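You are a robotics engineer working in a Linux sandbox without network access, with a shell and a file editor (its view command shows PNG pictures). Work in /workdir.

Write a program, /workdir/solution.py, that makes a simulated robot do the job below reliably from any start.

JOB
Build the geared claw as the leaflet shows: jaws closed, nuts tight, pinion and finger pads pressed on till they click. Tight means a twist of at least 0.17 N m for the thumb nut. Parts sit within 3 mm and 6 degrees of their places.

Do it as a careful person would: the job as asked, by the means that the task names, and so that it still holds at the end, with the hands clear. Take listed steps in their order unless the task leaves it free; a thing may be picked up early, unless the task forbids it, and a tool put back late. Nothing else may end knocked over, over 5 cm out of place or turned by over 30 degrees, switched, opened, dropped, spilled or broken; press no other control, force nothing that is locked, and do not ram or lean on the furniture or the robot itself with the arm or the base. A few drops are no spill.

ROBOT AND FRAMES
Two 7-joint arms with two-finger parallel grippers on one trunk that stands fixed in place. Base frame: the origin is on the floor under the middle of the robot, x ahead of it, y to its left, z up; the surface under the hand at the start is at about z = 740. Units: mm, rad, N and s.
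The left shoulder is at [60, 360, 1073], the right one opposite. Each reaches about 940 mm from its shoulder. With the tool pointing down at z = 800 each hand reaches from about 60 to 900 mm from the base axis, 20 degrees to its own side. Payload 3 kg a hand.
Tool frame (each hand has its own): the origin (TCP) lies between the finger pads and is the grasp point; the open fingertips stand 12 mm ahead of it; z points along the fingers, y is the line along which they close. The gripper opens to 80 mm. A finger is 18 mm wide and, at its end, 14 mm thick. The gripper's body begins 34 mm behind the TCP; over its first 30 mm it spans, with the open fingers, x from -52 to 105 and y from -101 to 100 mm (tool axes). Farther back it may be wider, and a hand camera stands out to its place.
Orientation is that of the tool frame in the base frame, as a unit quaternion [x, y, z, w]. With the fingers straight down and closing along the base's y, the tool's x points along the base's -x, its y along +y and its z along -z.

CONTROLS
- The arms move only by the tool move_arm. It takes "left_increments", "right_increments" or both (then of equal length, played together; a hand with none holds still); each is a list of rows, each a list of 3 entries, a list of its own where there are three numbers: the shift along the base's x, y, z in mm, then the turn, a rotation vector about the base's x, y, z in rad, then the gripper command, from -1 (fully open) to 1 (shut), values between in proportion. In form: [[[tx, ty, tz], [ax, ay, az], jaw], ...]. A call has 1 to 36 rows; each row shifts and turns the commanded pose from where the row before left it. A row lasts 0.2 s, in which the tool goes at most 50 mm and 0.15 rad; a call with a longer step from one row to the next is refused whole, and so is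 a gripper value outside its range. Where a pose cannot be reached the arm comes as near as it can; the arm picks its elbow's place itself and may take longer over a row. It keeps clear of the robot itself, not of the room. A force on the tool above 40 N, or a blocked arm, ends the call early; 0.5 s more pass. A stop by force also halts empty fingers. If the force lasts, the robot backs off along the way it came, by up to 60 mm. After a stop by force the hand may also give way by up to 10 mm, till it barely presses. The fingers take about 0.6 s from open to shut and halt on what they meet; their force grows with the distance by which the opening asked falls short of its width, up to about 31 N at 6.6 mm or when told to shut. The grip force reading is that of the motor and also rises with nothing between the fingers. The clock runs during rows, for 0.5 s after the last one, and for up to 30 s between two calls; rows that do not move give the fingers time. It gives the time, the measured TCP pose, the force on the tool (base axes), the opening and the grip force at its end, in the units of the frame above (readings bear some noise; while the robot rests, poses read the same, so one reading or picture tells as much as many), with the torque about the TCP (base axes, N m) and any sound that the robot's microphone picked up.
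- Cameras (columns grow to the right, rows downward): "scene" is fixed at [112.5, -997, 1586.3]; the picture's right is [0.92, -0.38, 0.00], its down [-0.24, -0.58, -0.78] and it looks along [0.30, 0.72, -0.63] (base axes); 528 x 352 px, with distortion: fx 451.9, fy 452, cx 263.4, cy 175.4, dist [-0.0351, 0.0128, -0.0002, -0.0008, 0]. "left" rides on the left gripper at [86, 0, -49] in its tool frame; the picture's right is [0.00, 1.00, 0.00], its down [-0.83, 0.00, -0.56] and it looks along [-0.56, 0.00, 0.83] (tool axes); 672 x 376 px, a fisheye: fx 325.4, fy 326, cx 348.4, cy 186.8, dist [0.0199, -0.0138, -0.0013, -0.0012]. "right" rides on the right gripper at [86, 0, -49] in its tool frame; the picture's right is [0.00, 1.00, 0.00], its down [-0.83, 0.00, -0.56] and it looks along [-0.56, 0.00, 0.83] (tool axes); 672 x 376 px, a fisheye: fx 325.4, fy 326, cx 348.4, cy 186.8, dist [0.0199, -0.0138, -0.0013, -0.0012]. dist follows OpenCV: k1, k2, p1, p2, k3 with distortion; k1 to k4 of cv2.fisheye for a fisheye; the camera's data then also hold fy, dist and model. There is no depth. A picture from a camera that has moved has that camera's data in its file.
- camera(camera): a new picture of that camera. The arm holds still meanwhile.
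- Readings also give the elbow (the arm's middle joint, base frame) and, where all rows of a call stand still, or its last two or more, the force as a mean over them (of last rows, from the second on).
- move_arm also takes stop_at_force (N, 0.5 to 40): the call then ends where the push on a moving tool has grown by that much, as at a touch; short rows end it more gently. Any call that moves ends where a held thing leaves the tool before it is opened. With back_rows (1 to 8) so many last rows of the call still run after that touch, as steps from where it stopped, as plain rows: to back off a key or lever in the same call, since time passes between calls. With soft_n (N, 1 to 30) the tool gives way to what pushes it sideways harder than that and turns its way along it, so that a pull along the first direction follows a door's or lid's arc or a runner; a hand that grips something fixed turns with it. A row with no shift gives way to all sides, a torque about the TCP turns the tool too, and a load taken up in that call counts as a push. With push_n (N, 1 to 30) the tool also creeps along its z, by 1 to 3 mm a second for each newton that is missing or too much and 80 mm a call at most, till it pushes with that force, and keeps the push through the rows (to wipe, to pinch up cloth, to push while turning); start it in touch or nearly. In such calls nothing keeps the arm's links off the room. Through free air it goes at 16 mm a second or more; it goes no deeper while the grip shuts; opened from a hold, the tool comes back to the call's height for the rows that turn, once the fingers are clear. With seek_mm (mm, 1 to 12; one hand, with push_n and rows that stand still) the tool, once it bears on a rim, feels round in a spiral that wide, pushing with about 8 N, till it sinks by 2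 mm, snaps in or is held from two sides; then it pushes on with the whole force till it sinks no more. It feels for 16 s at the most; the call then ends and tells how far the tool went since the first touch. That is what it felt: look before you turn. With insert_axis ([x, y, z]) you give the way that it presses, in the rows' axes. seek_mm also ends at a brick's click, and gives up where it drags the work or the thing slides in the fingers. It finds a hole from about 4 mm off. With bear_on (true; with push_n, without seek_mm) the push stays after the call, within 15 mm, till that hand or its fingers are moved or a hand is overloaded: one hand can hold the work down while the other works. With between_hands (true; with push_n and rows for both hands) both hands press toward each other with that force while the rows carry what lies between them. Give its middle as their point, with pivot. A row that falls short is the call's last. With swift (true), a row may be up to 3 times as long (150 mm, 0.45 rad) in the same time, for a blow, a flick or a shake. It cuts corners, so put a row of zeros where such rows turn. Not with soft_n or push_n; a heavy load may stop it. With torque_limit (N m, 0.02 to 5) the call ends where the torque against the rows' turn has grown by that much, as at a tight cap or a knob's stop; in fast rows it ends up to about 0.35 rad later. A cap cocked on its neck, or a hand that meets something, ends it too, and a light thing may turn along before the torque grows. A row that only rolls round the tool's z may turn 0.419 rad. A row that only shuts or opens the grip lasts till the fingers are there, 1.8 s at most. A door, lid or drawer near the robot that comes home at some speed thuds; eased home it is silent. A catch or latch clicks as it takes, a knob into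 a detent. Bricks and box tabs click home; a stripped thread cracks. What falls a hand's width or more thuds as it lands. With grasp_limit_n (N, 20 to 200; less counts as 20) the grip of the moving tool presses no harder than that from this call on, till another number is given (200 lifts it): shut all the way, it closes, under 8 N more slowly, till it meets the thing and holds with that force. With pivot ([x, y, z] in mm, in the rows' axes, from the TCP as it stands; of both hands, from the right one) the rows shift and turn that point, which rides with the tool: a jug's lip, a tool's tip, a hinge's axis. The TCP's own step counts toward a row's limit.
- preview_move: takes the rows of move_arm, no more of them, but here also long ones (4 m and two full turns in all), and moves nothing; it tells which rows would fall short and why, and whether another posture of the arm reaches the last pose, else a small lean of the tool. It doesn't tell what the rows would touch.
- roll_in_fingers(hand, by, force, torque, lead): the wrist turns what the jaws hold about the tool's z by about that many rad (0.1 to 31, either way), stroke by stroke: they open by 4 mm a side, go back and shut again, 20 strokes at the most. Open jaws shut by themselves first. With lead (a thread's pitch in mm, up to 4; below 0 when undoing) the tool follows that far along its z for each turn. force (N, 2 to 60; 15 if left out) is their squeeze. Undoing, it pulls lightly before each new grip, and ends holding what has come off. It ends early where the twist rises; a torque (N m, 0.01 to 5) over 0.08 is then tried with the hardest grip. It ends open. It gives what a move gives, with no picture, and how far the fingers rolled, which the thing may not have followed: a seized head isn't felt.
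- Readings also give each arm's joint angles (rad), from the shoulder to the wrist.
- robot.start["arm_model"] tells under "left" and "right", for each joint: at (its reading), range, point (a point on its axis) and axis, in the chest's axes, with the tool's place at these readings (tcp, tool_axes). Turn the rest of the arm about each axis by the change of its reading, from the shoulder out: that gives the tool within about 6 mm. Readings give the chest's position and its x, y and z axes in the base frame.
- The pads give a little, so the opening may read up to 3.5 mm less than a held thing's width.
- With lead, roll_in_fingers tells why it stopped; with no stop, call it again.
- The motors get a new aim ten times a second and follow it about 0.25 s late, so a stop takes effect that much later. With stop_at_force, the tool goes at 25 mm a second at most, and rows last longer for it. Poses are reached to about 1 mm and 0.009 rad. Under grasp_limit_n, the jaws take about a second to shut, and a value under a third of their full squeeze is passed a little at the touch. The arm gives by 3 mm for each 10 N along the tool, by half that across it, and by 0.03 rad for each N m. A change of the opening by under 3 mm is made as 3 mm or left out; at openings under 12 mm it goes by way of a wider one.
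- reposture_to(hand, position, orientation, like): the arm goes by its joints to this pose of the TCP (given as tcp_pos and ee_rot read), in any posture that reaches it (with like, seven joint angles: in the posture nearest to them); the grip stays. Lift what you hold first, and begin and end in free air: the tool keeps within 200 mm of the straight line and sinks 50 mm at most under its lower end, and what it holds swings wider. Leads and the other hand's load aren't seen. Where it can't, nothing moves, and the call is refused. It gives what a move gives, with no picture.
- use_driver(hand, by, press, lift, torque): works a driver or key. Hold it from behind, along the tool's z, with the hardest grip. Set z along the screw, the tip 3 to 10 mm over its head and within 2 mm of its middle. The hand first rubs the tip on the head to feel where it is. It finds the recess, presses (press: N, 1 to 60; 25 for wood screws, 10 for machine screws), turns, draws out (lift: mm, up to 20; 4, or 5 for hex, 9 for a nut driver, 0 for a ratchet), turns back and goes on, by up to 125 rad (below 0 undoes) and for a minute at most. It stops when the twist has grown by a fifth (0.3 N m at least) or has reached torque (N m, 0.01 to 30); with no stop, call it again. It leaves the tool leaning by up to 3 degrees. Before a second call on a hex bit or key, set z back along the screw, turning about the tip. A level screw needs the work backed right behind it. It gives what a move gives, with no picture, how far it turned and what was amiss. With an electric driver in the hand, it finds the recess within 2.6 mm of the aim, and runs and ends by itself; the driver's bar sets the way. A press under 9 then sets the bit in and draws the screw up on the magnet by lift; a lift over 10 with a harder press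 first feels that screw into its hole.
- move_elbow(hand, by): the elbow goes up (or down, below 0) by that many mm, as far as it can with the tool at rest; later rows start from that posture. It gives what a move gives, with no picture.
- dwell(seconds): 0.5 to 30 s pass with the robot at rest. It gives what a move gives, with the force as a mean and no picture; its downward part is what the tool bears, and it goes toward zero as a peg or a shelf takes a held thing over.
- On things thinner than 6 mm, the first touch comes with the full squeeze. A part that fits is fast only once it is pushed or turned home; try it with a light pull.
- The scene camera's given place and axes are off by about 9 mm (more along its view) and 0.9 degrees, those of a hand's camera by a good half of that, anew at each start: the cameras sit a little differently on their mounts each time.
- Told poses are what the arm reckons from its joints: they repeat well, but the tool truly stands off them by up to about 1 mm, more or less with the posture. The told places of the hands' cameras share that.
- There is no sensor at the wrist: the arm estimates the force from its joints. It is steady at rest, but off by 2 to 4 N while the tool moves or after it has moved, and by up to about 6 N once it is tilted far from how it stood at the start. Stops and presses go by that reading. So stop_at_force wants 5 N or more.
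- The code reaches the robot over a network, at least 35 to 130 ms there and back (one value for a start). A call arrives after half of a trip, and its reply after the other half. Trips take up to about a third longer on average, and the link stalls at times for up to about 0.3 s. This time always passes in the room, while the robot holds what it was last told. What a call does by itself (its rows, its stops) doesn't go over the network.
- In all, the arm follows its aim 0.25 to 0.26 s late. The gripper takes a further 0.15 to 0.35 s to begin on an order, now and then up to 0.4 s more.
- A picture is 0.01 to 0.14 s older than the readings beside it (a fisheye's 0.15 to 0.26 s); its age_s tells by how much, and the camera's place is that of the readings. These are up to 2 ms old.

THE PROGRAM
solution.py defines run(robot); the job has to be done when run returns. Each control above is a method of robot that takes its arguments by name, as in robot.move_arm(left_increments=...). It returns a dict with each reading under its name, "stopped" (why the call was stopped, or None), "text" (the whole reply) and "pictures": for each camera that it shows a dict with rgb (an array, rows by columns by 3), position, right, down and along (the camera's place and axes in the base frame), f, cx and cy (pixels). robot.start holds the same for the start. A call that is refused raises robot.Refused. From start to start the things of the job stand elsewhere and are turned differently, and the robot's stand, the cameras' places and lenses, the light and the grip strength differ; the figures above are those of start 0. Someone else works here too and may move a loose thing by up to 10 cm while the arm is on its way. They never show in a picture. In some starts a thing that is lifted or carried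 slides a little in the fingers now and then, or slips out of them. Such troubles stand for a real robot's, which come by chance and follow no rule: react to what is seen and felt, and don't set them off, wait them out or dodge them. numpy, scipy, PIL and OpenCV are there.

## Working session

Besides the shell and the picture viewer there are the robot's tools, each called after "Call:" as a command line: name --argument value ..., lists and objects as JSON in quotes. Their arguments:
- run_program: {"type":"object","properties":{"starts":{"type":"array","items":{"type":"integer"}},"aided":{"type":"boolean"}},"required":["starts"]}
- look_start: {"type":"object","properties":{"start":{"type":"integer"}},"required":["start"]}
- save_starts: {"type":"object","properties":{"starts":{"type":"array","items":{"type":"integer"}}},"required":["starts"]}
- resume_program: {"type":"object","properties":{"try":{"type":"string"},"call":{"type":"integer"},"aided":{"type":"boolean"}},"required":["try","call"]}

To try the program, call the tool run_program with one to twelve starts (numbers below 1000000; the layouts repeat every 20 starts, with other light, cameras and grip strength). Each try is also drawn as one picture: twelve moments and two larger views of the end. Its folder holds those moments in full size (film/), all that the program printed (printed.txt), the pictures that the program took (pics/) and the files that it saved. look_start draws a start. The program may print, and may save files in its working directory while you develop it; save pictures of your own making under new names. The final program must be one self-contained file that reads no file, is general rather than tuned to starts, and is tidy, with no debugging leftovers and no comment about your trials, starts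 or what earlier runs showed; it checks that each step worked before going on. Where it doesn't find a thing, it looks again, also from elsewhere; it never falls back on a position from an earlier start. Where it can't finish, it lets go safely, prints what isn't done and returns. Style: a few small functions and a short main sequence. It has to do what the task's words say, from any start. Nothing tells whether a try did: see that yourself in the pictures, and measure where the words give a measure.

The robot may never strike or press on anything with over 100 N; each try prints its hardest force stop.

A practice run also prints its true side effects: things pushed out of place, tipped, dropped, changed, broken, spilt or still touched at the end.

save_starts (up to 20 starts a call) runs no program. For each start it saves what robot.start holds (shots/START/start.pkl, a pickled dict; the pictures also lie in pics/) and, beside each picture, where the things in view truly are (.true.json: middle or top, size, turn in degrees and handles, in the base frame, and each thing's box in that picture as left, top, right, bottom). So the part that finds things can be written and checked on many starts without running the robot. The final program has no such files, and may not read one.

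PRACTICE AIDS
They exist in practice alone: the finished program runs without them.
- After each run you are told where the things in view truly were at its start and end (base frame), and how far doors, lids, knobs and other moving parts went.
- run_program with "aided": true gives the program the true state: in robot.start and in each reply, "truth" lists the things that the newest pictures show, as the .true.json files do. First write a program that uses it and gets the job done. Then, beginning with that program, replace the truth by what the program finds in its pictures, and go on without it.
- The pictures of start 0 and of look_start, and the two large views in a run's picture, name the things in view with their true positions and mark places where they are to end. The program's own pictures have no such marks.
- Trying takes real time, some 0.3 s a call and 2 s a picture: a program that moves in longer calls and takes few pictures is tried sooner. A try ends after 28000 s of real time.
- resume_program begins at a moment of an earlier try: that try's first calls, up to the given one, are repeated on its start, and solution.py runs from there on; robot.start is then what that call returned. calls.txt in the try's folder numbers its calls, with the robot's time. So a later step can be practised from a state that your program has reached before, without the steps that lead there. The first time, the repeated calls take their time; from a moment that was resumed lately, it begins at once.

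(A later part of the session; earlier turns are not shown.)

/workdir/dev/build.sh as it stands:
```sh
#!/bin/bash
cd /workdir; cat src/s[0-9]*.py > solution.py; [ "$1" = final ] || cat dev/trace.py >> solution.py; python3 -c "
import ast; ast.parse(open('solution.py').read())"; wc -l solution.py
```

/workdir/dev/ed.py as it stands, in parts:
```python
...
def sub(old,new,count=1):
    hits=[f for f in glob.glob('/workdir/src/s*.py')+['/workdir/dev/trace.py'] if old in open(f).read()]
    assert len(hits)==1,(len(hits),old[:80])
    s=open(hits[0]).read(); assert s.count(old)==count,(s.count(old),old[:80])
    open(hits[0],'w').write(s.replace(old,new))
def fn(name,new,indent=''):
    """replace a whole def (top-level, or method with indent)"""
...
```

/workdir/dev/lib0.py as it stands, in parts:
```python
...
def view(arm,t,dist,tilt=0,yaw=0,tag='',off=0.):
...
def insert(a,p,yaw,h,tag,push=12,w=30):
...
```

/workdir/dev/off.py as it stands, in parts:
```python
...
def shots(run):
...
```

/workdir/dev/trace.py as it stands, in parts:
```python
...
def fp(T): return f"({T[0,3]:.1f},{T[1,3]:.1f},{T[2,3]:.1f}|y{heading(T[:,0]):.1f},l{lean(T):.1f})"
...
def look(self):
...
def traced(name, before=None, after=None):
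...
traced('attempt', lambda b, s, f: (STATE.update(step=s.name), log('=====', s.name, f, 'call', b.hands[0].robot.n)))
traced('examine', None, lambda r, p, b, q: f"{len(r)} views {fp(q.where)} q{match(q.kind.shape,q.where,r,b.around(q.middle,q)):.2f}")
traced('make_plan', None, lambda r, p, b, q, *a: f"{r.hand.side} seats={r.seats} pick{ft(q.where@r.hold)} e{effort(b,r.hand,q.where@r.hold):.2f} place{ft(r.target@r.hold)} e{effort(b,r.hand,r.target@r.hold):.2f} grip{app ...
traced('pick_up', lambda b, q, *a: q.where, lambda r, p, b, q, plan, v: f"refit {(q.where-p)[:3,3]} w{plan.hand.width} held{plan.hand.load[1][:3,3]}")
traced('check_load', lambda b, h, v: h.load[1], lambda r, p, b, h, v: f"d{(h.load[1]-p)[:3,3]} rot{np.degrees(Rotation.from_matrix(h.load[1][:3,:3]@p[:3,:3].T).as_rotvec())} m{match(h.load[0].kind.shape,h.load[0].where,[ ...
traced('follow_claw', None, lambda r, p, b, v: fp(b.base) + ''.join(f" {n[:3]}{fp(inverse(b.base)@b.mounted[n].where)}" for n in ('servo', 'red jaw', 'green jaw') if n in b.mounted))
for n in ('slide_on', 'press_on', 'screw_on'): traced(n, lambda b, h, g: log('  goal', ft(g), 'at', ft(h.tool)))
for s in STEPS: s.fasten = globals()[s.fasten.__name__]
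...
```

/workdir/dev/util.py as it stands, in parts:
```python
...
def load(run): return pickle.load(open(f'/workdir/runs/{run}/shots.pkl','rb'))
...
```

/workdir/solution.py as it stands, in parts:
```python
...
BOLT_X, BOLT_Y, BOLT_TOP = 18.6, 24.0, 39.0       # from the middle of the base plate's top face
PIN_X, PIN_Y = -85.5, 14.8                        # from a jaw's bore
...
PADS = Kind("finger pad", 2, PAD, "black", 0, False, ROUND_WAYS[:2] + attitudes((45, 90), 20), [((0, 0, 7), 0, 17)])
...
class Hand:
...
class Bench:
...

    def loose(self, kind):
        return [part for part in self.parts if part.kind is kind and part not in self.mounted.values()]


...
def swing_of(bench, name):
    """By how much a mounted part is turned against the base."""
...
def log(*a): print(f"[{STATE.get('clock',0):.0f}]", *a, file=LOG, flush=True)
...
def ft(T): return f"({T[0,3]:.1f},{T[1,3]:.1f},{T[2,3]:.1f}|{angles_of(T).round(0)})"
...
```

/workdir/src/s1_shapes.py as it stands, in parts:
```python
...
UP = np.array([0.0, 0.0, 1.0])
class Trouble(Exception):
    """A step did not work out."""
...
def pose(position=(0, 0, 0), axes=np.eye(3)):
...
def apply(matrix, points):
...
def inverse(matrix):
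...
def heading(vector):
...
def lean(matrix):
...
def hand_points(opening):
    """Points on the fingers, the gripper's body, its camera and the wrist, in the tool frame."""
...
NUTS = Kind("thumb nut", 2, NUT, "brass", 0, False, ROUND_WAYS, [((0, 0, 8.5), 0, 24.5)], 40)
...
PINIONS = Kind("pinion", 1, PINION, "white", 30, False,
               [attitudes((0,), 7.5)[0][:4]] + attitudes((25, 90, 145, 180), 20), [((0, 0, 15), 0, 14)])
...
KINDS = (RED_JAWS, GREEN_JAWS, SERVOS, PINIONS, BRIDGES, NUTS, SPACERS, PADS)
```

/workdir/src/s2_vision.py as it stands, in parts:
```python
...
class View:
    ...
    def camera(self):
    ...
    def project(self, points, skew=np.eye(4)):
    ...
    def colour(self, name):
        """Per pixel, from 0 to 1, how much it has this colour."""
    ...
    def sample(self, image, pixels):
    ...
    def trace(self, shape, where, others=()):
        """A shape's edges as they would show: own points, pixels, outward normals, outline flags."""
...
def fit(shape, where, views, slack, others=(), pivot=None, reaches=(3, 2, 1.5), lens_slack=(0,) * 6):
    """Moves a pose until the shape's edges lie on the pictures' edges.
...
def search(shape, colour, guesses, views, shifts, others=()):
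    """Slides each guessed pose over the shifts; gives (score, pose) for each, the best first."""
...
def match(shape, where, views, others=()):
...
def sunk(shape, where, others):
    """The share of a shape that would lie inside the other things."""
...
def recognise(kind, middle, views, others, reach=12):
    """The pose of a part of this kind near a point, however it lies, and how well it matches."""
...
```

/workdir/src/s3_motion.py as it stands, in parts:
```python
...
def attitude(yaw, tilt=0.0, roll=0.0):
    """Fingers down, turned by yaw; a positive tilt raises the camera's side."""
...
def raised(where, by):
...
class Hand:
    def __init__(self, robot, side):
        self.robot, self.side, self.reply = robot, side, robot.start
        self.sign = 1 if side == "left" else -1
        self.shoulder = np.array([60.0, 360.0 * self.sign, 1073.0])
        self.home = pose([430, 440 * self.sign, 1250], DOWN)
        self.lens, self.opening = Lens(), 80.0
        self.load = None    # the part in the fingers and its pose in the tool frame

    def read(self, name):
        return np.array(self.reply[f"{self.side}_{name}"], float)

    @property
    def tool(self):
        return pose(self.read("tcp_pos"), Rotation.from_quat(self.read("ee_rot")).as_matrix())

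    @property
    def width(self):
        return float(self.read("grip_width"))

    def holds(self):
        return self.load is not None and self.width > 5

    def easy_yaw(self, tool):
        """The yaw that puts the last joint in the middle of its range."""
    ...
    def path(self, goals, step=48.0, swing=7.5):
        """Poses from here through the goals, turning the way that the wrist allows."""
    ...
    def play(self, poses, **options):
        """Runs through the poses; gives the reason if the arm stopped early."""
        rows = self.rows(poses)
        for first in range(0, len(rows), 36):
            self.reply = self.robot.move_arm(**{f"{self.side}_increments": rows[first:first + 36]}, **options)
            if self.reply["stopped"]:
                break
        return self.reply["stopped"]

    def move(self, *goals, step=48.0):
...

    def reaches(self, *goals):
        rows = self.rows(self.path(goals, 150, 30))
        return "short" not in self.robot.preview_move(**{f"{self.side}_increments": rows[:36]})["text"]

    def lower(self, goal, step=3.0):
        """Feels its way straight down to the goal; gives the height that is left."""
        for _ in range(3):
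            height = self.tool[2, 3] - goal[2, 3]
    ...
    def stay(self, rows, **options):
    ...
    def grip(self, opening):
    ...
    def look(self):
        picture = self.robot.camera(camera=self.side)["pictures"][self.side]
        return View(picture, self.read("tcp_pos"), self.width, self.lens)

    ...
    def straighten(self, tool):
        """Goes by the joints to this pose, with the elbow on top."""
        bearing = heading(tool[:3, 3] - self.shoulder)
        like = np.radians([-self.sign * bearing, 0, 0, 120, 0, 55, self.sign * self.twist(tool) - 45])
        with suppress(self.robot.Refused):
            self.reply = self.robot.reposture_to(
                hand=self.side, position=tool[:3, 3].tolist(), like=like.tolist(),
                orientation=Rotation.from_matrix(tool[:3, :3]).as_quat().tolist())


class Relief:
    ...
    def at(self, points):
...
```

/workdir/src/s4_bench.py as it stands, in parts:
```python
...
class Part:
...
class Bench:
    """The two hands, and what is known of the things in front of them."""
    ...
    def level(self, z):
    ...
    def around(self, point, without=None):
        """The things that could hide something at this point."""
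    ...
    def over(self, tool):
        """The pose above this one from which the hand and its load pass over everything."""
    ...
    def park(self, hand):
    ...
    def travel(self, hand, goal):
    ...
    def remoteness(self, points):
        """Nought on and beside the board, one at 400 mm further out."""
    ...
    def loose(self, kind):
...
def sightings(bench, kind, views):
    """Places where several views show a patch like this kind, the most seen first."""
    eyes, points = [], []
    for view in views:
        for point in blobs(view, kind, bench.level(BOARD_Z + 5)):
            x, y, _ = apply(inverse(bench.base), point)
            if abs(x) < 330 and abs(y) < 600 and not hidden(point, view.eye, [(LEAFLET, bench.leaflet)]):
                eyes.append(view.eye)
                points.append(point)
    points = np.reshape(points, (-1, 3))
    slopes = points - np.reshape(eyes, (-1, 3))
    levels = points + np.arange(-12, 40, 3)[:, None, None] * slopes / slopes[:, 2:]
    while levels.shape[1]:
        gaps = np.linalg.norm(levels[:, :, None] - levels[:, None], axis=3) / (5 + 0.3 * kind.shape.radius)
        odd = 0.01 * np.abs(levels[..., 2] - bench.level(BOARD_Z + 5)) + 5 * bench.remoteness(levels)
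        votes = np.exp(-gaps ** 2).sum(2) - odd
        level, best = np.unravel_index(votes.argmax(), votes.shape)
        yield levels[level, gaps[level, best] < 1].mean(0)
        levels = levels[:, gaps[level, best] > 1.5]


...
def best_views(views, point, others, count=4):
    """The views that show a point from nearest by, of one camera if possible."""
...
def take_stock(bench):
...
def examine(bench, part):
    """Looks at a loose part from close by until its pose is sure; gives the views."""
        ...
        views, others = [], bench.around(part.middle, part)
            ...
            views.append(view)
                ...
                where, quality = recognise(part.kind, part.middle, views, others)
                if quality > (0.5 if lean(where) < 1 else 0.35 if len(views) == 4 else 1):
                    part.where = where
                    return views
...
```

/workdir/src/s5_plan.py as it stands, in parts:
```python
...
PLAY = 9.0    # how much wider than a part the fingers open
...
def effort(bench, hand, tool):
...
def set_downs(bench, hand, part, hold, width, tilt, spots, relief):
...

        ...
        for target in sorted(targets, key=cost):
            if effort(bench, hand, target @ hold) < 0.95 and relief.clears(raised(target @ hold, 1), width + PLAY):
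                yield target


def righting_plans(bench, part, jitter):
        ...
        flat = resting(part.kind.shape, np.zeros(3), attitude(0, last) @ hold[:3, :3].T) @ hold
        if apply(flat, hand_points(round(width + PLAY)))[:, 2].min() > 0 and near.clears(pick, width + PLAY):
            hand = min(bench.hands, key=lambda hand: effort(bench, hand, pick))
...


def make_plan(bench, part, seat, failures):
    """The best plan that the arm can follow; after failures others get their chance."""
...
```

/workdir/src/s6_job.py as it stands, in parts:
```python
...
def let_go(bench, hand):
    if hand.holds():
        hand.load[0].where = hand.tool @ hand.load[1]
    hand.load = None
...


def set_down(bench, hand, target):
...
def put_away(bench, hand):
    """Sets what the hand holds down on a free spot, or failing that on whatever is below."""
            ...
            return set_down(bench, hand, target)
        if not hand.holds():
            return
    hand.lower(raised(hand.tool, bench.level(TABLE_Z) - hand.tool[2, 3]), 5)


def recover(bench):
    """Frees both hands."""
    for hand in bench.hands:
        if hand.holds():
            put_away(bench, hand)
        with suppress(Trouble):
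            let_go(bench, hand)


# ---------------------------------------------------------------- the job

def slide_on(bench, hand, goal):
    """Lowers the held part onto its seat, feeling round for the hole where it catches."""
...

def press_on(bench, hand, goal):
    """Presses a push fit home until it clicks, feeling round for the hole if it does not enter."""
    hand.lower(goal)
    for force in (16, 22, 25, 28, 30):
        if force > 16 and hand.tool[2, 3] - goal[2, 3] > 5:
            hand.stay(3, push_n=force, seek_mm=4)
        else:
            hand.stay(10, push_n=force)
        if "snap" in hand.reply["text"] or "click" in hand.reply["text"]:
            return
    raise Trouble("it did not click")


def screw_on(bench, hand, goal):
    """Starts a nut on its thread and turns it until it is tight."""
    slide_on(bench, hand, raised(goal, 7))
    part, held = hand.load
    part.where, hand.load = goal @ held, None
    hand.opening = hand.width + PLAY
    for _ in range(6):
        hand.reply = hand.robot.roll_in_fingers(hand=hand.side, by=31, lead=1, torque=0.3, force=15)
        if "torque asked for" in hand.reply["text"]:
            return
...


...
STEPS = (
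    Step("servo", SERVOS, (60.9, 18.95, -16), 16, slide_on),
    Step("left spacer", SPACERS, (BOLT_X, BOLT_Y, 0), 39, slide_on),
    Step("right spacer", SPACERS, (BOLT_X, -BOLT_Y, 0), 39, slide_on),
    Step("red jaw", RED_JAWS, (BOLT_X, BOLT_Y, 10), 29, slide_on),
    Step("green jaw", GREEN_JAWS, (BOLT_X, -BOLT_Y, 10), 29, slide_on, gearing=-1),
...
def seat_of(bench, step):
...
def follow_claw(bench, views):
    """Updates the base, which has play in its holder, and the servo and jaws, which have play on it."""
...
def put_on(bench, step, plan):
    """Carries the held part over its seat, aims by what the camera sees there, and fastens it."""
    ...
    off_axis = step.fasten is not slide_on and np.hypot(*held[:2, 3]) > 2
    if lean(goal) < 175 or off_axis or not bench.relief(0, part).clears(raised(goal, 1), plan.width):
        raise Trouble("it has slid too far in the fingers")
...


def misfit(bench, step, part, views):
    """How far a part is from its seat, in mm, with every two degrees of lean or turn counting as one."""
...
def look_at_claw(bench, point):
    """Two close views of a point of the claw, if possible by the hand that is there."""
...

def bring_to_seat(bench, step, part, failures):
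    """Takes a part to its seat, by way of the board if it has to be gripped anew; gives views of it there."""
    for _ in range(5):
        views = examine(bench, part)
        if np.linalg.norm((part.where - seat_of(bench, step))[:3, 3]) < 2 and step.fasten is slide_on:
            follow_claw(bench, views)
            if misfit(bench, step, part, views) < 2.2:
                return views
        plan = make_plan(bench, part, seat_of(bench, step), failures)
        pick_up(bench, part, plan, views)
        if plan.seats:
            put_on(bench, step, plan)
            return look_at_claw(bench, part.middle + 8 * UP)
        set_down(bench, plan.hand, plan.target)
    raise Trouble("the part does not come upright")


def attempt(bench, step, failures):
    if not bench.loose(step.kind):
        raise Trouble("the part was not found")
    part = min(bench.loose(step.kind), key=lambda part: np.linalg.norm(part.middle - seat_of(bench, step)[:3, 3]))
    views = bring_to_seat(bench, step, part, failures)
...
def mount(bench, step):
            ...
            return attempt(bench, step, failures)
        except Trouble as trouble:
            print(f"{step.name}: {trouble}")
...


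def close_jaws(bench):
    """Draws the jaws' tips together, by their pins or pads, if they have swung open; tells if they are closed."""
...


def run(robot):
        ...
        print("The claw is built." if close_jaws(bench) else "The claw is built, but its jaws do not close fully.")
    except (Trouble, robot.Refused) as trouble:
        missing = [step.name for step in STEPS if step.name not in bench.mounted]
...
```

```bash
cd /workdir; grep -ho "heard[^|]*" runs/01[5-7]*/trace.txt | sort | uniq -c | sort -rn | head; grep -h "roll_in" runs/017_start79/trace.txt | cut -c1-420 | head -4
cat > /tmp/e.py <<'EOF'
import sys; sys.path.insert(0,'/workdir/dev')
from ed import *
# A
fn('clears','''
    def clears(self, tool, opening, gap=1.4):
        points = apply(tool, hand_points(round(opening)))
        return (points[:, 2] - self.at(points)).min() > gap
''','    ')
sub("relief.clears(raised(target @ hold, 1), width + PLAY)","relief.clears(target @ hold, width + PLAY, 0.5)")
sub("[:, 2].min() > 0 and near.clears","[:, 2].min() > 0.7 and near.clears")
sub(".clears(raised(goal, 1), plan.width)",".clears(goal, plan.width, -0.5)")
# B, C
sub("np.arange(-12, 40, 3)[:, None, None]","np.arange(-12, 70, 3)[:, None, None]")
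fn('credit','''
def filling(kind, where, views):
    """How much of a part at this pose would show in its kind's colour."""
    inner = apply(where, np.vstack([(outer + 2 * mid) / 3 for outer, mid in zip(kind.shape.corners, kind.shape.centres)]))
    return np.mean([view.sample(view.colour(kind.colour), view.project(inner)).mean() for view in views])


def credit(bench, part, quality, views):
    """How much speaks for a find: its edges, its colour, its place, and no vain look there before."""
    vain = sum(kind is part.kind and np.linalg.norm(point - part.middle) < 25 for kind, point in bench.vain)
    return quality + min(filling(part.kind, part.where, views), 0.6) / 2 - bench.remoteness(part.middle) - 0.15 * vain
''')
fn('survey','''
SURE, LIKELY = 0.68, 0.3    # credits of a find


def finds(bench, kind, views, earlier):
    """(credit, part) for places where a part of this kind may lie, until enough of them are sure."""
    relief, found = bench.relief(0), []
    wanted = kind.count - sum(part.kind is kind for part in bench.parts)
    for point in chain(earlier, islice(sightings(bench, kind, views), 10)):
        sure = [part for score, part in found if score > SURE]
        if len(sure) >= wanted:
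            break
        point[2] = max(point[2], min(relief.at(point), bench.level(0)) + 5)
        others = bench.around(point)
        seen = best_views(views, point + 4 * UP, others)
        alike = [part for part in bench.parts + sure if part.kind.colour == kind.colour]
        if len(seen) > 1 and all(np.linalg.norm(part.middle - point) > 14 for part in alike):
            where, quality = recognise(kind, point, seen, others, 8 + 0.2 * kind.shape.radius)
            found.append((credit(bench, Part(kind, where), quality, seen), Part(kind, where)))
    return found


def adopt(bench, found, least):
    """Takes the best finds for parts, as far as they are wanted and do not lie inside other things."""
    for score, part in sorted(found, key=lambda entry: -entry[0]):
        alike = [other for other in bench.parts if other.kind is part.kind]
        apart = all(np.linalg.norm(other.middle - part.middle) > 12 for other in alike)
        free = score > SURE or sunk(part.kind.shape, part.where, bench.around(part.middle)) < 0.25
        if score > least and len(alike) < part.kind.count and apart and free:
            bench.parts.append(part)


def survey(bench, views):
    """Finds all loose parts anew, trying first where they were."""
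    earlier = {kind: [part.middle for part in bench.loose(kind)] for kind in KINDS}
    bench.parts, found = list(bench.mounted.values()), []
    for kind in KINDS:
        found += finds(bench, kind, views, earlier[kind])
        adopt(bench, found, SURE)
    adopt(bench, found, LIKELY)
''')
sub("""                if quality > (0.5 if lean(where) < 1 else 0.35 if len(views) == 4 else 1):
""","""                needed = 0.5 if lean(where) < 1 else 0.35 if len(views) == 4 else 1
                if quality > needed and filling(part.kind, where, views) > 0.18:
""")
# D, E, F
sub("""        self.load = None    # the part in the fingers and its pose in the tool frame
""","""        self.load = None    # the part in the fingers and its pose in the tool frame
        self.clicked = False

    def call(self, control, **arguments):
        try:
            return getattr(self.robot, control)(**arguments)
        except self.robot.Refused as refusal:
            raise Trouble(f"{control} was refused: {refusal}") from None

    def act(self, control, **arguments):
        \"\"\"Runs a control that moves, listening for a click and minding the load.\"\"\"
        self.reply = self.call(control, **arguments)
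        self.clicked |= any(sound in self.reply["text"] for sound in ("snap", "click"))
        if self.load and (self.width < 5 or "left the tool" in str(self.reply["stopped"])):
            self.load = None
            raise Trouble("it has slipped out of the fingers")
""")
sub("""    def holds(self):
        return self.load is not None and self.width > 5

""","")
sub("""            self.reply = self.robot.move_arm(**{f"{self.side}_increments": rows[first:first + 36]}, **options)
""","""            self.act("move_arm", **{f"{self.side}_increments": rows[first:first + 36]}, **options)
""")
fn('reaches','''
    def reaches(self, *goals):
        rows = self.rows(self.path(goals, 150, 30))
        with suppress(Trouble):
            return "short" not in self.call("preview_move", **{f"{self.side}_increments": rows[:36]})["text"]
        return False
''','    ')
sub('''self.robot.camera(camera=self.side)["pictures"]''','''self.call("camera", camera=self.side)["pictures"]''')
sub('''        with suppress(self.robot.Refused):
            self.reply = self.robot.reposture_to(
                hand=self.side, position=tool[:3, 3].tolist(), like=like.tolist(),
                orientation=Rotation.from_matrix(tool[:3, :3]).as_quat().tolist())
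''','''        with suppress(self.robot.Refused):
            self.reply = self.robot.reposture_to(
                hand=self.side, position=tool[:3, 3].tolist(), like=like.tolist(),
                orientation=Rotation.from_matrix(tool[:3, :3]).as_quat().tolist())
''')
sub('''        hand.reply = hand.robot.roll_in_fingers(hand=hand.side, by=31, lead=1, torque=0.3, force=15)
''','''        hand.act("roll_in_fingers", hand=hand.side, by=31, lead=1, torque=0.3, force=15)
''')
sub('''    if hand.holds():
        hand.load[0].where''','''    if hand.load:
        hand.load[0].where''')
sub('''        if not hand.holds():
            return
''','''        if not hand.load:
            return
''')
fn('recover','''
def recover(bench):
    """Frees both hands."""
    for hand in bench.hands:
        with suppress(Trouble):
            if hand.load:
                put_away(bench, hand)
        with suppress(Trouble):
            let_go(bench, hand)
''')
sub("except (Trouble, robot.Refused) as trouble:","except Trouble as trouble:")
EOF
python3 /tmp/e.py && grep -n "holds()" src/*.py dev/trace.py
```

```text
     24 heard: snap
      6 heard: snap 
      1 heard: thud 
      1 heard: pop
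[634]   #228 roll_in_fingers l {'by': 31, 'lead': 1, 'torque': 0.3, 'force': 15} [487.3, 5.0, 823.3] F [-0.7, 0.5, 0.4] w 37.7 fingers rolled: 18.85 | strokes: 7
[696]   #229 roll_in_fingers l {'by': 31, 'lead': 1, 'torque': 0.3, 'force': 15} [487.2, 4.1, 821.5] F [0.3, 0.4, 0.6] w 35.7 fingers rolled: 15.708 | strokes: 6
[728]   #230 roll_in_fingers l {'by': 31, 'lead': 1, 'torque': 0.3, 'force': 15} [488.1, 3.9, 821.1] F [0.5, 1.0, -0.2] w 35.8 fingers rolled: 3.211 | strokes: 4 | stopped: the twist at the wrist rose to the torque asked for
[837]   #252 roll_in_fingers l {'by': 31, 'lead': 1, 'torque': 0.3, 'force': 15} [487.4, -43.1, 822.4] F [0.6, 1.4, 0.4] w 35.8 fingers rolled: 18.85 | strokes: 7
```

```bash
cd /workdir; grep -l "heard: pop" runs/01[5-7]*/trace.txt; grep -h -B12 -A6 "heard: pop" runs/01[5-7]*/trace.txt | sed -E 's/(left|right) joints allow a turn about the tool.s z of: \[[^]]*\]//' | cut -c1-260
```

```text
runs/017_start42/trace.txt
[1060] misfit 1.62 cpu0
[1060] ===== red finger pad 0 call 294
[1070] examine 2 views (389.6,145.9,754.3|y0.0,l0.0) q0.73 cpu1
[1079] make_plan right seats=True pick(389.6,145.9,768.3|[75. -0.  0.]) e0.23 place(402.5,39.8,811.2|[76. -0.  0.]) e0.13 grip[0. 0. 7.] lean>0 cpu2
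[1089]   #304 move_arm r {'stop_at_force': 7} [390.4, 145.1, 768.4] F [-1.6, 1.4, -1.5] w 25.8 
[1093] pick_up refit [ 0.77 -0.58 -0.08] w13.7 held[-0.22  0.   14.17] cpu0
[1096] check_load d[ 0.1  -0.06 -2.53] rot[-0.02  2.91  0.  ] m0.43 cpu0
[1096] follow_claw (470.4,29.6,778.3|y0.6,l0.0) ser(60.2,19.1,-16.0|y-1.0,l0.1) red(18.5,23.5,10.0|y-0.9,l0.0) gre(18.7,-24.2,10.0|y-1.0,l0.0) cpu1
[1099]   goal (402.8,38.4,809.4|[76. -3. -0.]) at (402.7,39.2,821.9|[76. -3.  0.])
[1100]   #310 move_arm r {'stop_at_force': 7} [402.8, 37.9, 810.6] F [-2.6, 1.1, 2.4] w 15.4 
[1103]   #311 move_arm r {'push_n': 16} [403.1, 38.2, 810.1] F [-6.5, -1.9, 14.5] w 15.8 
[1106]   #312 move_arm r {'push_n': 22} [403.2, 38.9, 809.5] F [-8.4, -5.4, 21.0] w 15.8 heard: snap
[1108]   #313 move_arm r {} [403.3, 39.0, 810.5] F [-1.2, 0.4, -1.1] w 25.8 heard: pop
[1119] follow_claw (470.7,30.1,778.1|y0.4,l0.0) ser(60.2,19.1,-16.0|y-1.0,l0.1) red(18.7,23.8,10.0|y-1.5,l0.0) gre(18.6,-24.1,10.0|y-1.0,l0.0) cpu1
[1119] misfit 2.20 cpu0
[1119] ===== green finger pad 0 call 319
[1134] examine 2 views (459.6,145.9,754.0|y0.0,l0.0) q0.73 cpu1
[1134] make_plan left seats=True pick(459.6,145.9,768.0|[-120.    0.   -0.]) e0.44 place(404.2,21.8,811.6|[-90.   0.   0.]) e0.32 grip[0. 0. 7.] lean>0 cpu1
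[1143]   #329 move_arm l {'stop_at_force': 7} [459.5, 145.8, 767.7] F [-0.8, 0.6, 0.7] w 25.6 
```

```bash
cd /workdir; ls runs/017_start42; cat runs/017_start42/printed.txt; grep -n "" runs/017_start42/calls.txt | sed -n 305,316p | cut -c1-250; python3 - <<'EOF'
import pickle
for r in ['017_start42','017_start43','017_start49','017_start79']:
    S=pickle.load(open(f'/workdir/runs/{r}/shots.pkl','rb'))
    print(r,[ {k:v for k,v in t.items() if k not in('box','size')} for t in S[-1]['truth'] if 'pad' in t['name'] or 'pinion' in t['name']])
EOF
grep -l "heard: pop" runs/*/trace.txt; sed -n '/^31[0-4] /p' runs/017_start42/joints.txt | cut -c1-220
```

```text
calls.txt
film
film.png
joints.txt
pics
printed.txt
prof
shots.pkl
solution.py
trace.txt
The claw is built.
305:305 1090.9 s move_arm
306:306 1093.0 s move_arm
307:307 1095.7 s move_arm
308:308 1095.8 s camera
309:309 1098.6 s move_arm
310:310 1100.2 s move_arm
311:311 1102.8 s move_arm
312:312 1105.5 s move_arm
313:313 1108.1 s move_arm
314:314 1109.7 s move_arm
315:315 1110.9 s move_arm
316:316 1114.3 s move_arm
017_start42 [{'name': 'white pinion', 'centre': [532.0, 54.0, 798.0], 'yaw': 62.0, 'tilt': 0, 'foot_top_z': [788.0, 808.0]}, {'name': 'finger pad', 'centre': [403.0, 22.0, 805.0], 'yaw': 120.0, 'tilt': 0, 'foot_top_z': [798.0, 813.0]}, {'name': 'finger pad', 'centre': [403.0, 39.0, 806.0], 'yaw': 95.0, 'tilt': 0, 'foot_top_z': [799.0, 814.0]}]
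017_start43 [{'name': 'white pinion', 'centre': [732.0, 4.0, 798.0], 'yaw': -91.0, 'tilt': 0, 'foot_top_z': [788.0, 808.0]}, {'name': 'finger pad', 'centre': [604.0, -10.0, 805.0], 'yaw': 0.0, 'tilt': 0, 'foot_top_z': [798.0, 813.0]}, {'name': 'finger pad', 'centre': [604.0, -27.0, 805.0], 'yaw': -136.0, 'tilt': 0, 'foot_top_z': [798.0, 813.0]}]
017_start49 [{'name': 'white pinion', 'centre': [533.0, 55.0, 798.0], 'yaw': -90.0, 'tilt': 0, 'foot_top_z': [788.0, 808.0]}, {'name': 'finger pad', 'centre': [404.0, 22.0, 805.0], 'yaw': -99.0, 'tilt': 0, 'foot_top_z': [798.0, 813.0]}, {'name': 'finger pad', 'centre': [404.0, 39.0, 805.0], 'yaw': 60.0, 'tilt': 0, 'foot_top_z': [798.0, 813.0]}]
017_start79 [{'name': 'white pinion', 'centre': [531.0, 4.0, 798.0], 'yaw': -149.0, 'tilt': 0, 'foot_top_z': [788.0, 808.0]}, {'name': 'finger pad', 'centre': [403.0, -30.0, 805.0], 'yaw': -123.0, 'tilt': 0, 'foot_top_z': [798.0, 813.0]}, {'name': 'finger pad', 'centre': [402.0, -13.0, 805.0], 'yaw': 159.0, 'tilt': 0, 'foot_top_z': [798.0, 813.0]}]
runs/017_start42/trace.txt
310 1100.2 move_arm r [402.8, 37.9, 810.6] [1.066, 0.407, -0.183, 2.325, 0.25, 0.379, -0.644] [170.1, -191.7, 1331.1] 15.4 [-2.6, 1.1, 2.4]
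311 1102.8 move_arm r [403.1, 38.2, 810.1] [1.063, 0.41, -0.18, 2.323, 0.25, 0.377, -0.646] [170.0, -191.8, 1329.8] 15.8 [-6.5, -1.9, 14.5]
312 1105.5 move_arm r [403.2, 38.9, 809.5] [1.07, 0.412, -0.185, 2.323, 0.243, 0.372, -0.634] [170.1, -190.9, 1330.0] 15.8 [-8.4, -5.4, 21.0]
313 1108.1 move_arm r [403.3, 39.0, 810.5] [1.07, 0.408, -0.185, 2.325, 0.241, 0.374, -0.63] [169.0, -192.0, 1331.1] 25.8 [-1.2, 0.4, -1.1]
314 1109.7 move_arm r [403.0, 38.1, 855.2] [1.086, 0.295, -0.215, 2.342, 0.182, 0.471, -0.593] [153.9, -219.1, 1351.9] 25.8 [-2.6, 2.6, -0.4]
```

```bash
cd /workdir; python3 - <<'EOF'
import glob,re
for f in sorted(glob.glob('runs/01[5-7]*/trace.txt')):
    J={l.split()[0]:l for l in open(f.replace('trace','joints'))}
    L=open(f).read().split('\n'); goal=None
    for l in L:
        if ' goal ' in l: goal=l.split('|')[1].split(')')[0]
        if '=====' in l: step=l.split('=====')[1].split(' call')[0]
        if 'heard: snap' in l:
            n=int(re.search(r'#(\d+)',l)[1]); o=[]
            for k in (n,n+1):
                a=re.findall(r'\[([^]]*)\]',J[str(k)]); o.append((eval(a[0]),eval(a[-1])))
            print(f.split('/')[1],step[:10],goal,re.search(r'\{.*\}',l)[0].replace("'",""),'F',o[0][1],'then d',[round(b-a,1) for a,b in zip(o[0][0],o[1][0])])
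EOF
```

```text
015_start11  pinion 0 [29.  0. -0.] {push_n: 22} F (-4.0, -2.7, 21.5) then d [-0.1, -0.1, 0.2]
015_start11  red finge [-76.  -0.   0.] {push_n: 16} F (-4.4, 6.3, 16.3) then d [-0.2, 0.0, 0.0]
015_start11  green fin [-90.  -0.  -0.] {push_n: 16} F (-5.7, 5.7, 14.5) then d [0.0, 0.1, 0.1]
016_start44  pinion 0 [46.  0.  0.] {push_n: 22} F (-4.7, -4.0, 21.5) then d [0.0, 0.0, 0.2]
016_start44  red finge [-89.  -3.  -0.] {push_n: 16} F (-0.5, 5.1, 16.0) then d [0.0, 0.0, 0.2]
016_start44  green fin [-89.  -0.   0.] {push_n: 16} F (-3.5, 3.4, 15.8) then d [-0.2, 0.1, 0.1]
017_start42  pinion 0 [-44.   0.  -0.] {push_n: 22} F (-3.2, 1.0, 19.3) then d [0.0, 0.1, 0.2]
017_start42  red finge [76. -3. -0.] {push_n: 22} F (-8.4, -5.4, 21.0) then d [0.1, 0.1, 1.0]
017_start42  green fin [-90.  -0.  -0.] {push_n: 16} F (-3.8, 3.5, 14.6) then d [0.0, 0.1, 0.1]
017_start43  pinion 0 [-2.  0.  0.] {push_n: 22} F (-1.6, -1.9, 20.9) then d [-0.3, 0.0, 0.2]
017_start43  red finge [-120.   -0.   -0.] {push_n: 16} F (-7.1, 2.6, 15.5) then d [0.1, 0.2, 0.1]
017_start43  green fin [-105.   -0.    0.] {push_n: 22, seek_mm: 4} F (-2.6, -2.6, 2.8) then d [0.9, -0.8, -0.2]
017_start49  pinion 0 [-45.   0.  -0.] {push_n: 22} F (-3.2, 2.1, 21.1) then d [0.0, 0.0, 0.2]
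017_start49  red finge [-105.   -0.    0.] {push_n: 25} F (-7.7, 5.6, 23.8) then d [-0.1, -0.1, 0.1]
017_start49  green fin [90.  0.  0.] {push_n: 16} F (-2.5, -0.5, 15.6) then d [-0.1, 0.0, 0.0]
017_start50  pinion 0 [-46.  -0.   0.] {push_n: 16} F (-2.5, 1.6, 16.2) then d [-0.1, -0.1, 0.2]
017_start50  red finge [-90.  -0.   0.] {push_n: 16} F (-4.5, 2.5, 14.9) then d [-0.1, 0.2, 0.1]
017_start50  green fin [90.  0.  0.] {push_n: 22, seek_mm: 4} F (1.4, 1.5, -0.8) then d [0.0, 0.0, 0.0]
017_start54  pinion 0 [45.  0. -0.] {push_n: 22} F (-3.2, -4.3, 20.8) then d [-0.2, -0.1, 0.2]
017_start54  red finge [90. -0. -0.] {push_n: 16} F (-2.0, -5.4, 13.8) then d [-0.2, 0.2, 0.1]
017_start54  green fin [-90.  -0.   0.] {push_n: 16} F (-2.7, 7.3, 18.0) then d [0.0, 0.0, 0.1]
017_start58  pinion 0 [30.  0.  0.] {push_n: 22} F (-3.8, -6.6, 23.2) then d [-0.2, -0.2, 0.3]
017_start58  red finge [-104.   -0.   -0.] {push_n: 16} F (-3.3, 3.2, 15.2) then d [-0.1, 0.0, 0.1]
017_start58  green fin [-104.   -0.    0.] {push_n: 22, seek_mm: 4} F (0.5, -0.1, 0.4) then d [0.0, 0.0, 0.0]
017_start68  pinion 1 [17.  0. -0.] {push_n: 22, seek_mm: 4} F (0.1, -2.3, 1.3) then d [0.6, -0.1, -0.7]
017_start68  red finge [-105.   -0.   -0.] {push_n: 22, seek_mm: 4} F (-2.3, -1.9, 5.1) then d [0.0, 0.0, 0.1]
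017_start68  green fin [75.  0. -0.] {push_n: 16} F (-2.3, -4.2, 14.6) then d [-0.1, 0.1, 0.0]
017_start79  pinion 0 [45.  0.  0.] {push_n: 22} F (-1.3, -3.9, 22.2) then d [-0.3, -0.1, 0.4]
017_start79  red finge [-105.   -0.   -0.] {push_n: 22, seek_mm: 4} F (-0.4, 2.6, 2.1) then d [0.0, 0.0, 0.0]
017_start79  green fin [-90.  -0.  -0.] {push_n: 16} F (-2.8, 5.0, 13.7) then d [-0.1, 0.2, 0.1]
```

```bash
cd /workdir; grep -h "seek_mm" runs/01[5-7]*/trace.txt | sed -E 's/(left|right) joints allow a turn about the tool.s z of: \[[^]]*\]//; s/.* w [0-9.]+//; s/[-0-9.]+/N/g' | sort | uniq -c | sort -rn | cut -c1-330; grep -ho "heard[^|]*" runs/*/trace.txt runs/*/printed.txt | sort | uniq -c | sort -rn | head
```

```text
     18  the right tool went since the first touch: [N, N, N] | stopped in row N (right hand): it sank and bears again, or is held from two sides; the commanded pose is now the measured one
     10  the left tool went since the first touch: [N, N, N] | stopped in row N (left hand): it sank and bears again, or is held from two sides; the commanded pose is now the measured one
      5  the left tool went since the first touch: [N, N, N]
      4  the left tool went since the first touch: [N, N, N] | heard: snap | stopped in row N (left hand): it sank and bears again, or is held from two sides; the commanded pose is now the measured one
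      2  the right tool went since the first touch: [N, N, N] | heard: snap | stopped in row N (right hand): it sank and bears again, or is held from two sides; the commanded pose is now the measured one
      1  the right tool went since the first touch: [N, N, N]
     25 heard: snap
      7 heard: snap 
      1 heard: thud 
      1 heard: pop
```

```bash
cd /workdir; cat > /tmp/e.py <<'EOF'
import sys; sys.path.insert(0,'/workdir/dev')
from ed import *
sub("""        self.clicked = False
""","""        self.clicks = 0     # push fits heard going home, less those heard popping out
""")
sub("""        self.clicked |= any(sound in self.reply["text"] for sound in ("snap", "click"))
""","""        heard = "".join(line for line in self.reply["text"].splitlines() if line.startswith("heard"))
        self.clicks += heard.count("snap") + heard.count("click") - heard.count("pop")
""")
sub("listening for a click and minding the load","listening for clicks and minding the load")
fn('pick_up','''
def reach_for(bench, part, plan, views):
    """Brings the open fingers round a part, aiming by a last look at it."""
    hand, shape = plan.hand, part.kind.shape
    hand.opening = plan.width + PLAY
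    bench.travel(hand, raised(part.where @ plan.hold, 32))
    view, others = hand.look(), bench.around(part.middle, part)
    alike = [earlier for earlier in views[:1] if earlier.lens is hand.lens]
    part.where = fit(shape, part.where, [view] + alike, (1.5, 1.5, 0.4, 0, 0, 2 * bool(part.kind.period)), others)
    if match(shape, part.where, [view], others) < 0.2:
        raise Trouble(f"the {part.kind.name} has moved")
    hand.move(raised(part.where @ plan.hold, 26), step=4)
    if hand.lower(part.where @ plan.hold, 4.0) > 2.5:
        raise Trouble(f"the fingers met something beside the {part.kind.name}")


def pick_up(bench, part, plan):
    hand = plan.hand
    x, _, z = (inverse(hand.tool) @ part.where @ plan.hold)[:3, 3]
    hand.grip(0)
    if not -4 < hand.width - plan.width < 2:
        raise Trouble(f"the grip on the {part.kind.name} is not right")
    hand.load = part, pose([x, 0, z]) @ inverse(plan.hold)
    hand.move(bench.over(hand.tool), step=20)
''')
fn('press_on','''
def press_on(bench, hand, goal):
    """Presses a push fit in, harder until it clicks, feeling round for the hole if it does not enter."""
    clicks = hand.clicks
    hand.lower(goal)
    for force in (16, 22, 25, 28, 30):
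        if hand.clicks > clicks:
            return
        if force > 16 and hand.tool[2, 3] - goal[2, 3] > 5:
            hand.stay(3, push_n=force, seek_mm=4)
        else:
            hand.stay(10, push_n=force)
    if hand.clicks <= clicks and hand.tool[2, 3] - goal[2, 3] > 3:
        raise Trouble("it does not go on")
''')
fn('screw_on','''
def tighten(hand):
    hand.opening = 24.5 + PLAY
    for _ in range(6):
        hand.act("roll_in_fingers", hand=hand.side, by=31, lead=1, torque=0.3, force=15)
        if "torque asked for" in hand.reply["text"]:
            return
    raise Trouble("it does not get tight")


def screw_on(bench, hand, goal):
    """Starts a nut on its thread and turns it until it is tight."""
    slide_on(bench, hand, raised(goal, 7))
    part, held = hand.load
    part.where, hand.load = goal @ held, None
    tighten(hand)
''')
sub("    hand.opening = 24.5 + PLAY\n","")
sub("""    part.where, hand.load = goal @ held, None
""","""    part.where, hand.load, hand.opening = goal @ held, None, hand.width + PLAY
""")
fn('bring_to_seat','''
def bring_to_seat(bench, step, part, failures):
    """Takes a part to its seat, by way of the board if it has to be gripped anew; gives views of it there."""
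    for _ in range(5):
        views = examine(bench, part)
        off = np.linalg.norm((part.where - seat_of(bench, step))[:3, 3])
        if off < 3 and step.kind is not NUTS:
            follow_claw(bench, views)
            if misfit(bench, step, part, views) < 2.2:
                return views
        plan = make_plan(bench, part, seat_of(bench, step), failures)
        reach_for(bench, part, plan, views)
        if off < 5 and step.kind is NUTS and plan.seats:
            tighten(plan.hand)
        else:
            pick_up(bench, part, plan)
            (put_on if plan.seats else set_down)(bench, step, plan)
        if plan.seats:
            return look_at_claw(bench, part.middle + 8 * UP)
    raise Trouble("the part does not come upright")
''')
sub("""        if off < 5 and step.kind is NUTS and plan.seats:
            tighten(plan.hand)
        else:
            pick_up(bench, part, plan)
            (put_on if plan.seats else set_down)(bench, step, plan)
        if plan.seats:
            return look_at_claw(bench, part.middle + 8 * UP)
""","""        if not plan.seats:
            pick_up(bench, part, plan)
            set_down(bench, plan.hand, plan.target)
            continue
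        if off < 5 and step.kind is NUTS:
            tighten(plan.hand)
            let_go(bench, plan.hand)
        else:
            pick_up(bench, part, plan)
            put_on(bench, step, plan)
        return look_at_claw(bench, part.middle + 8 * UP)
""")
sub('''def close_jaws(bench):''','''def press_home(bench):
    """Presses from above on the push fits while one has not clicked or has popped out; tells if all are home."""
    pressed = [bench.mounted[step.name] for step in STEPS if step.fasten is press_on and step.name in bench.mounted]
    for part in pressed[::-1] * 2:
        if sum(hand.clicks for hand in bench.hands) < len(pressed):
            top = part.where[:3, 3] + (part.kind.shape.skin[:, 2].max() + 12) * UP
            pokes = [pose(top, attitude(heading(bench.base[:, 0]) + yaw)) for yaw in (90, -90)]
            hand, poke = min(product(bench.hands, pokes), key=lambda choice: effort(bench, *choice))
            hand.opening = 0.0
            bench.travel(hand, raised(poke, 15))
            hand.lower(poke)
            hand.stay(10, push_n=26)
            hand.move(bench.over(poke), step=20)
    return sum(hand.clicks for hand in bench.hands) >= len(pressed)


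def close_jaws(bench):''')
fn('run','''
def build(bench):
    take_stock(bench)
    for step in STEPS:
        if step.kind is PINIONS:
            close_jaws(bench)
        mount(bench, step)
        press_home(bench)
    if not close_jaws(bench):
        raise Trouble("the jaws do not close fully")
    if not press_home(bench):
        raise Trouble("a push fit has not clicked home")


def run(robot):
    bench = Bench(robot)
    try:
        build(bench)
        print("The claw is built.")
    except Trouble as trouble:
        missing = [step.name for step in STEPS if step.name not in bench.mounted]
        print(f"Not finished: {trouble}. Not fitted: {', '.join(missing) or 'nothing'}.")
        if bench.base is not None:
            recover(bench)
    for hand in bench.hands:
        with suppress(Trouble):
            bench.park(hand)
''')
sub("""traced('pick_up', lambda b, q, *a: q.where, lambda r, p, b, q, plan, v: f"refit {(q.where-p)[:3,3]} w{plan.hand.width} held{plan.hand.load[1][:3,3]}")""",
"""traced('reach_for', lambda b, q, *a: q.where, lambda r, p, b, q, plan, v: f"refit {(q.where-p)[:3,3]}")
traced('pick_up', None, lambda r, p, b, q, plan: f"w{plan.hand.width} held{plan.hand.load[1][:3,3]}")""")
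sub("traced('examine', None, lambda r, p, b, q: f\"{len(r)} views {fp(q.where)} q{match(q.kind.shape,q.where,r,b.around(q.middle,q)):.2f}\")",
    "traced('examine', None, lambda r, p, b, q: f\"{len(r)} views {fp(q.where)} q{match(q.kind.shape,q.where,r,b.around(q.middle,q)):.2f} fill{filling(q.kind,q.where,r):.2f}\")")
EOF
python3 /tmp/e.py && dev/build.sh && (python3 dev/plans.py 0 1 2 3 4 5 6 7 8 9 > /tmp/p1.txt 2>&1 & python3 dev/plans.py 10 11 12 13 14 15 16 17 18 19 > /tmp/p2.txt 2>&1; wait; cat /tmp/p1.txt /tmp/p2.txt); grep -n "^heard\|heard" -r start0 runs/017_start42/pics/*.json 2>/dev/null | head -3
```

```text
1561 solution.py
0  ser:l(l0,t-0>-0,l0)L spa:R spa:R red:R gre:R bri:L thu:L thu:L pin:R fin:L fin:L 9
1  ser:L spa:L spa:L red:L gre:R bri:R thu:R thu:R pin:R fin:R fin:L 6
2  ser:L spa:L spa:L red:L gre:L bri:L thu:r(l52,t-3>-35,l20)R thu:R pin:L fin:R fin:R 9
3  ser:l(l0,t10>10,l0)!L spa:L spa:L red:L gre:R bri:R thu:l(l92,t47>-33,l12)L thu:r(l42,t-2>40,l0)R pin:R fin:L fin:L 8
4  ser:l(l0,t-0>-0,l0)L spa:R spa:L red:L gre:R bri:L thu:L thu:l(l180,t50>-34,l96)!l(l96,t51>-25,l20)!R pin:R fin:R fin:R 12
5  ser:L spa:L spa:L red:L gre:R bri:R thu:R thu:R pin:R fin:L fin:r(l0,t5>5,l0)!R 9
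6  ser:r(l0,t-0>-0,l0)R spa:L spa:R red:R gre:R bri:L thu:L thu:L pin:L fin:L fin:L 7
7  ser:L spa:L spa:R red:R gre:R bri:L thu:R thu:L pin:R fin:R fin:R 6
8  ser:L spa:L spa:L red:L gre:R bri:L thu:L thu:r(l40,t-10>30,l0)L pin:L fin:L fin:L 7
9  ser:R spa:R spa:R red:L gre:L bri:L thu:l(l89,t-6>-5,l90)r(l90,t45>-25,l20)R thu:L pin:L fin:L fin:R 11
10  ser:L spa:L spa:R red:R gre:R bri:R thu:r(l180,t-15>-15,l180)l(l180,t50>-34,l96)l(l96,t51>-25,l20)L thu:L pin:L fin:L fin:R 15
11  ser:R spa:l(l88,t-3>45,l40)L spa:L red:L gre:R bri:R thu:R thu:R pin:R fin:R fin:R 6
12  ser:L! spa:L spa:L red:L gre:R bri:R thu:R thu:l(l90,t50>-34,l6)R pin:R fin:R fin:L 9
13  ser:l(l0,t-0>0,l0)R spa:R spa:L red:L gre:R bri:L thu:L thu:L pin:L fin:L fin:L 6
14  ser:R spa:R spa:r(l56,t21>-29,l6)!R red:R gre:R bri:L thu:L thu:r(l180,t-5>-5,l180)l(l180,t50>-34,l96)r(l96,t26>-30,l40)R pin:R fin:R fin:R 14
15  ser:R spa:L spa:R red:R gre:R bri:L thu:R thu:L pin:R fin:R fin:R 6
16  ser:L spa:L spa:L red:L gre:R bri:R thu:R thu:R pin:R fin:L fin:L 7
17  ser:L spa:L spa:L red:L gre:R bri:R thu:R thu:R pin:R fin:L fin:L! 5
18  ser:L spa:R spa:L red:L gre:R bri:L thu:l(l59,t28>55,l31)L thu:L pin:L fin:L fin:L 10
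19  ser:R spa:R spa:R red:R gre:R bri:L thu:r(l90,t-30>48,l12)R thu:L pin:L fin:L fin:L 8
```

```bash
cd /workdir; cat > /tmp/e.py <<'EOF'
import sys; sys.path.insert(0,'/workdir/dev')
from ed import *
fn('press_home','''
def easiest(bench, tools):
    """The hand and the tool pose that go together with the least effort."""
    return min(product(bench.hands, tools), key=lambda choice: effort(bench, *choice))


def press_down(bench, part):
    top = part.where[:3, 3] + (part.kind.shape.skin[:, 2].max() + 12) * UP
    hand, tips = easiest(bench, [pose(top, attitude(heading(bench.base[:, 0]) + yaw)) for yaw in (90, -90)])
    hand.opening = 0.0
    bench.travel(hand, raised(tips, 15))
    hand.lower(tips)
    hand.stay(10, push_n=26)
    hand.move(bench.over(tips), step=20)


def press_home(bench):
    """Presses on the push fits while one has not clicked or has popped out; tells if all are home."""
    pressed = [bench.mounted[step.name] for step in STEPS if step.fasten is press_on and step.name in bench.mounted]
    for part in pressed[::-1] * 2:
        if bench.clicks() < len(pressed):
            with suppress(Trouble):
                press_down(bench, part)
    return bench.clicks() >= len(pressed)
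''')
fn('close_jaws','''
def pinch_tips(bench, swing):
    """Draws the jaws' tips together by their pins or pads."""
    span = 2 * (BOLT_Y - PIN_Y) + (16.4 if "red finger pad" in bench.mounted else 4.4)
    hand, tips = easiest(bench, [bench.base @ pose([BOLT_X + PIN_X, 0, 33.5], attitude(yaw)) for yaw in (0, 180)])
    hand.opening = min(80, span + 14 + 3.2 * swing)
    bench.travel(hand, raised(tips, 25))
    if hand.lower(tips) < 3:
        hand.grip(span)
        hand.grip(span + 14)
    hand.move(bench.over(tips), step=20)


def close_jaws(bench):
    """Closes the jaws if they have swung open; tells if they are closed."""
    for tolerance in (1.0, 1.3, 1.6, 2.0):
        with suppress(Trouble):
            look_at_claw(bench, apply(bench.base, [BOLT_X + PIN_X / 2, 0, 25]))
            red, green = swing_of(bench, "red jaw"), swing_of(bench, "green jaw")
            if max(abs(red), abs(green), green - red) < tolerance:
                return True
            pinch_tips(bench, max(abs(red), abs(green)))
    return False
''')
sub('''    def loose(self, kind):''','''    def clicks(self):
        return sum(hand.clicks for hand in self.hands)

    def loose(self, kind):''')
EOF
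python3 /tmp/e.py
cat > dev/inject.py <<'EOF'

# ======== development: practise recovery ========
DICE = np.random.default_rng(os.getpid())
_attempt = attempt
def attempt(b, s, f):
    STATE['drop'] = f == 0 and DICE.random() < 0.27
    STATE['soft'] = f == 0 and DICE.random() < 0.4
    return _attempt(b, s, f)
_play = Hand.play
def play(self, poses, **o):
    if self.load and STATE.get('drop') and not o and len(poses) > 6 and DICE.random() < 0.6:
        STATE['drop'] = False; k = int(DICE.integers(2, len(poses) - 1))
        _play(self, poses[:k]); log('INJECTED DROP at', ft(self.tool))
        self.robot.move_arm(**{f"{self.side}_increments": [[[0, 0, 0], [0, 0, 0], 1 - (self.width + 8) / 40]] * 3})
        return _play(self, [self.tool] * 6)
    if STATE.get('soft') and o.get('push_n', 0) >= 16 and 'seek_mm' not in o and self.load and self.load[0].kind in (PADS, PINIONS):
        o['push_n'] = 6
    return _play(self, poses, **o)
Hand.play = play
EOF
dev/build.sh; cat dev/inject.py >> solution.py
```

```text
1578 solution.py
```

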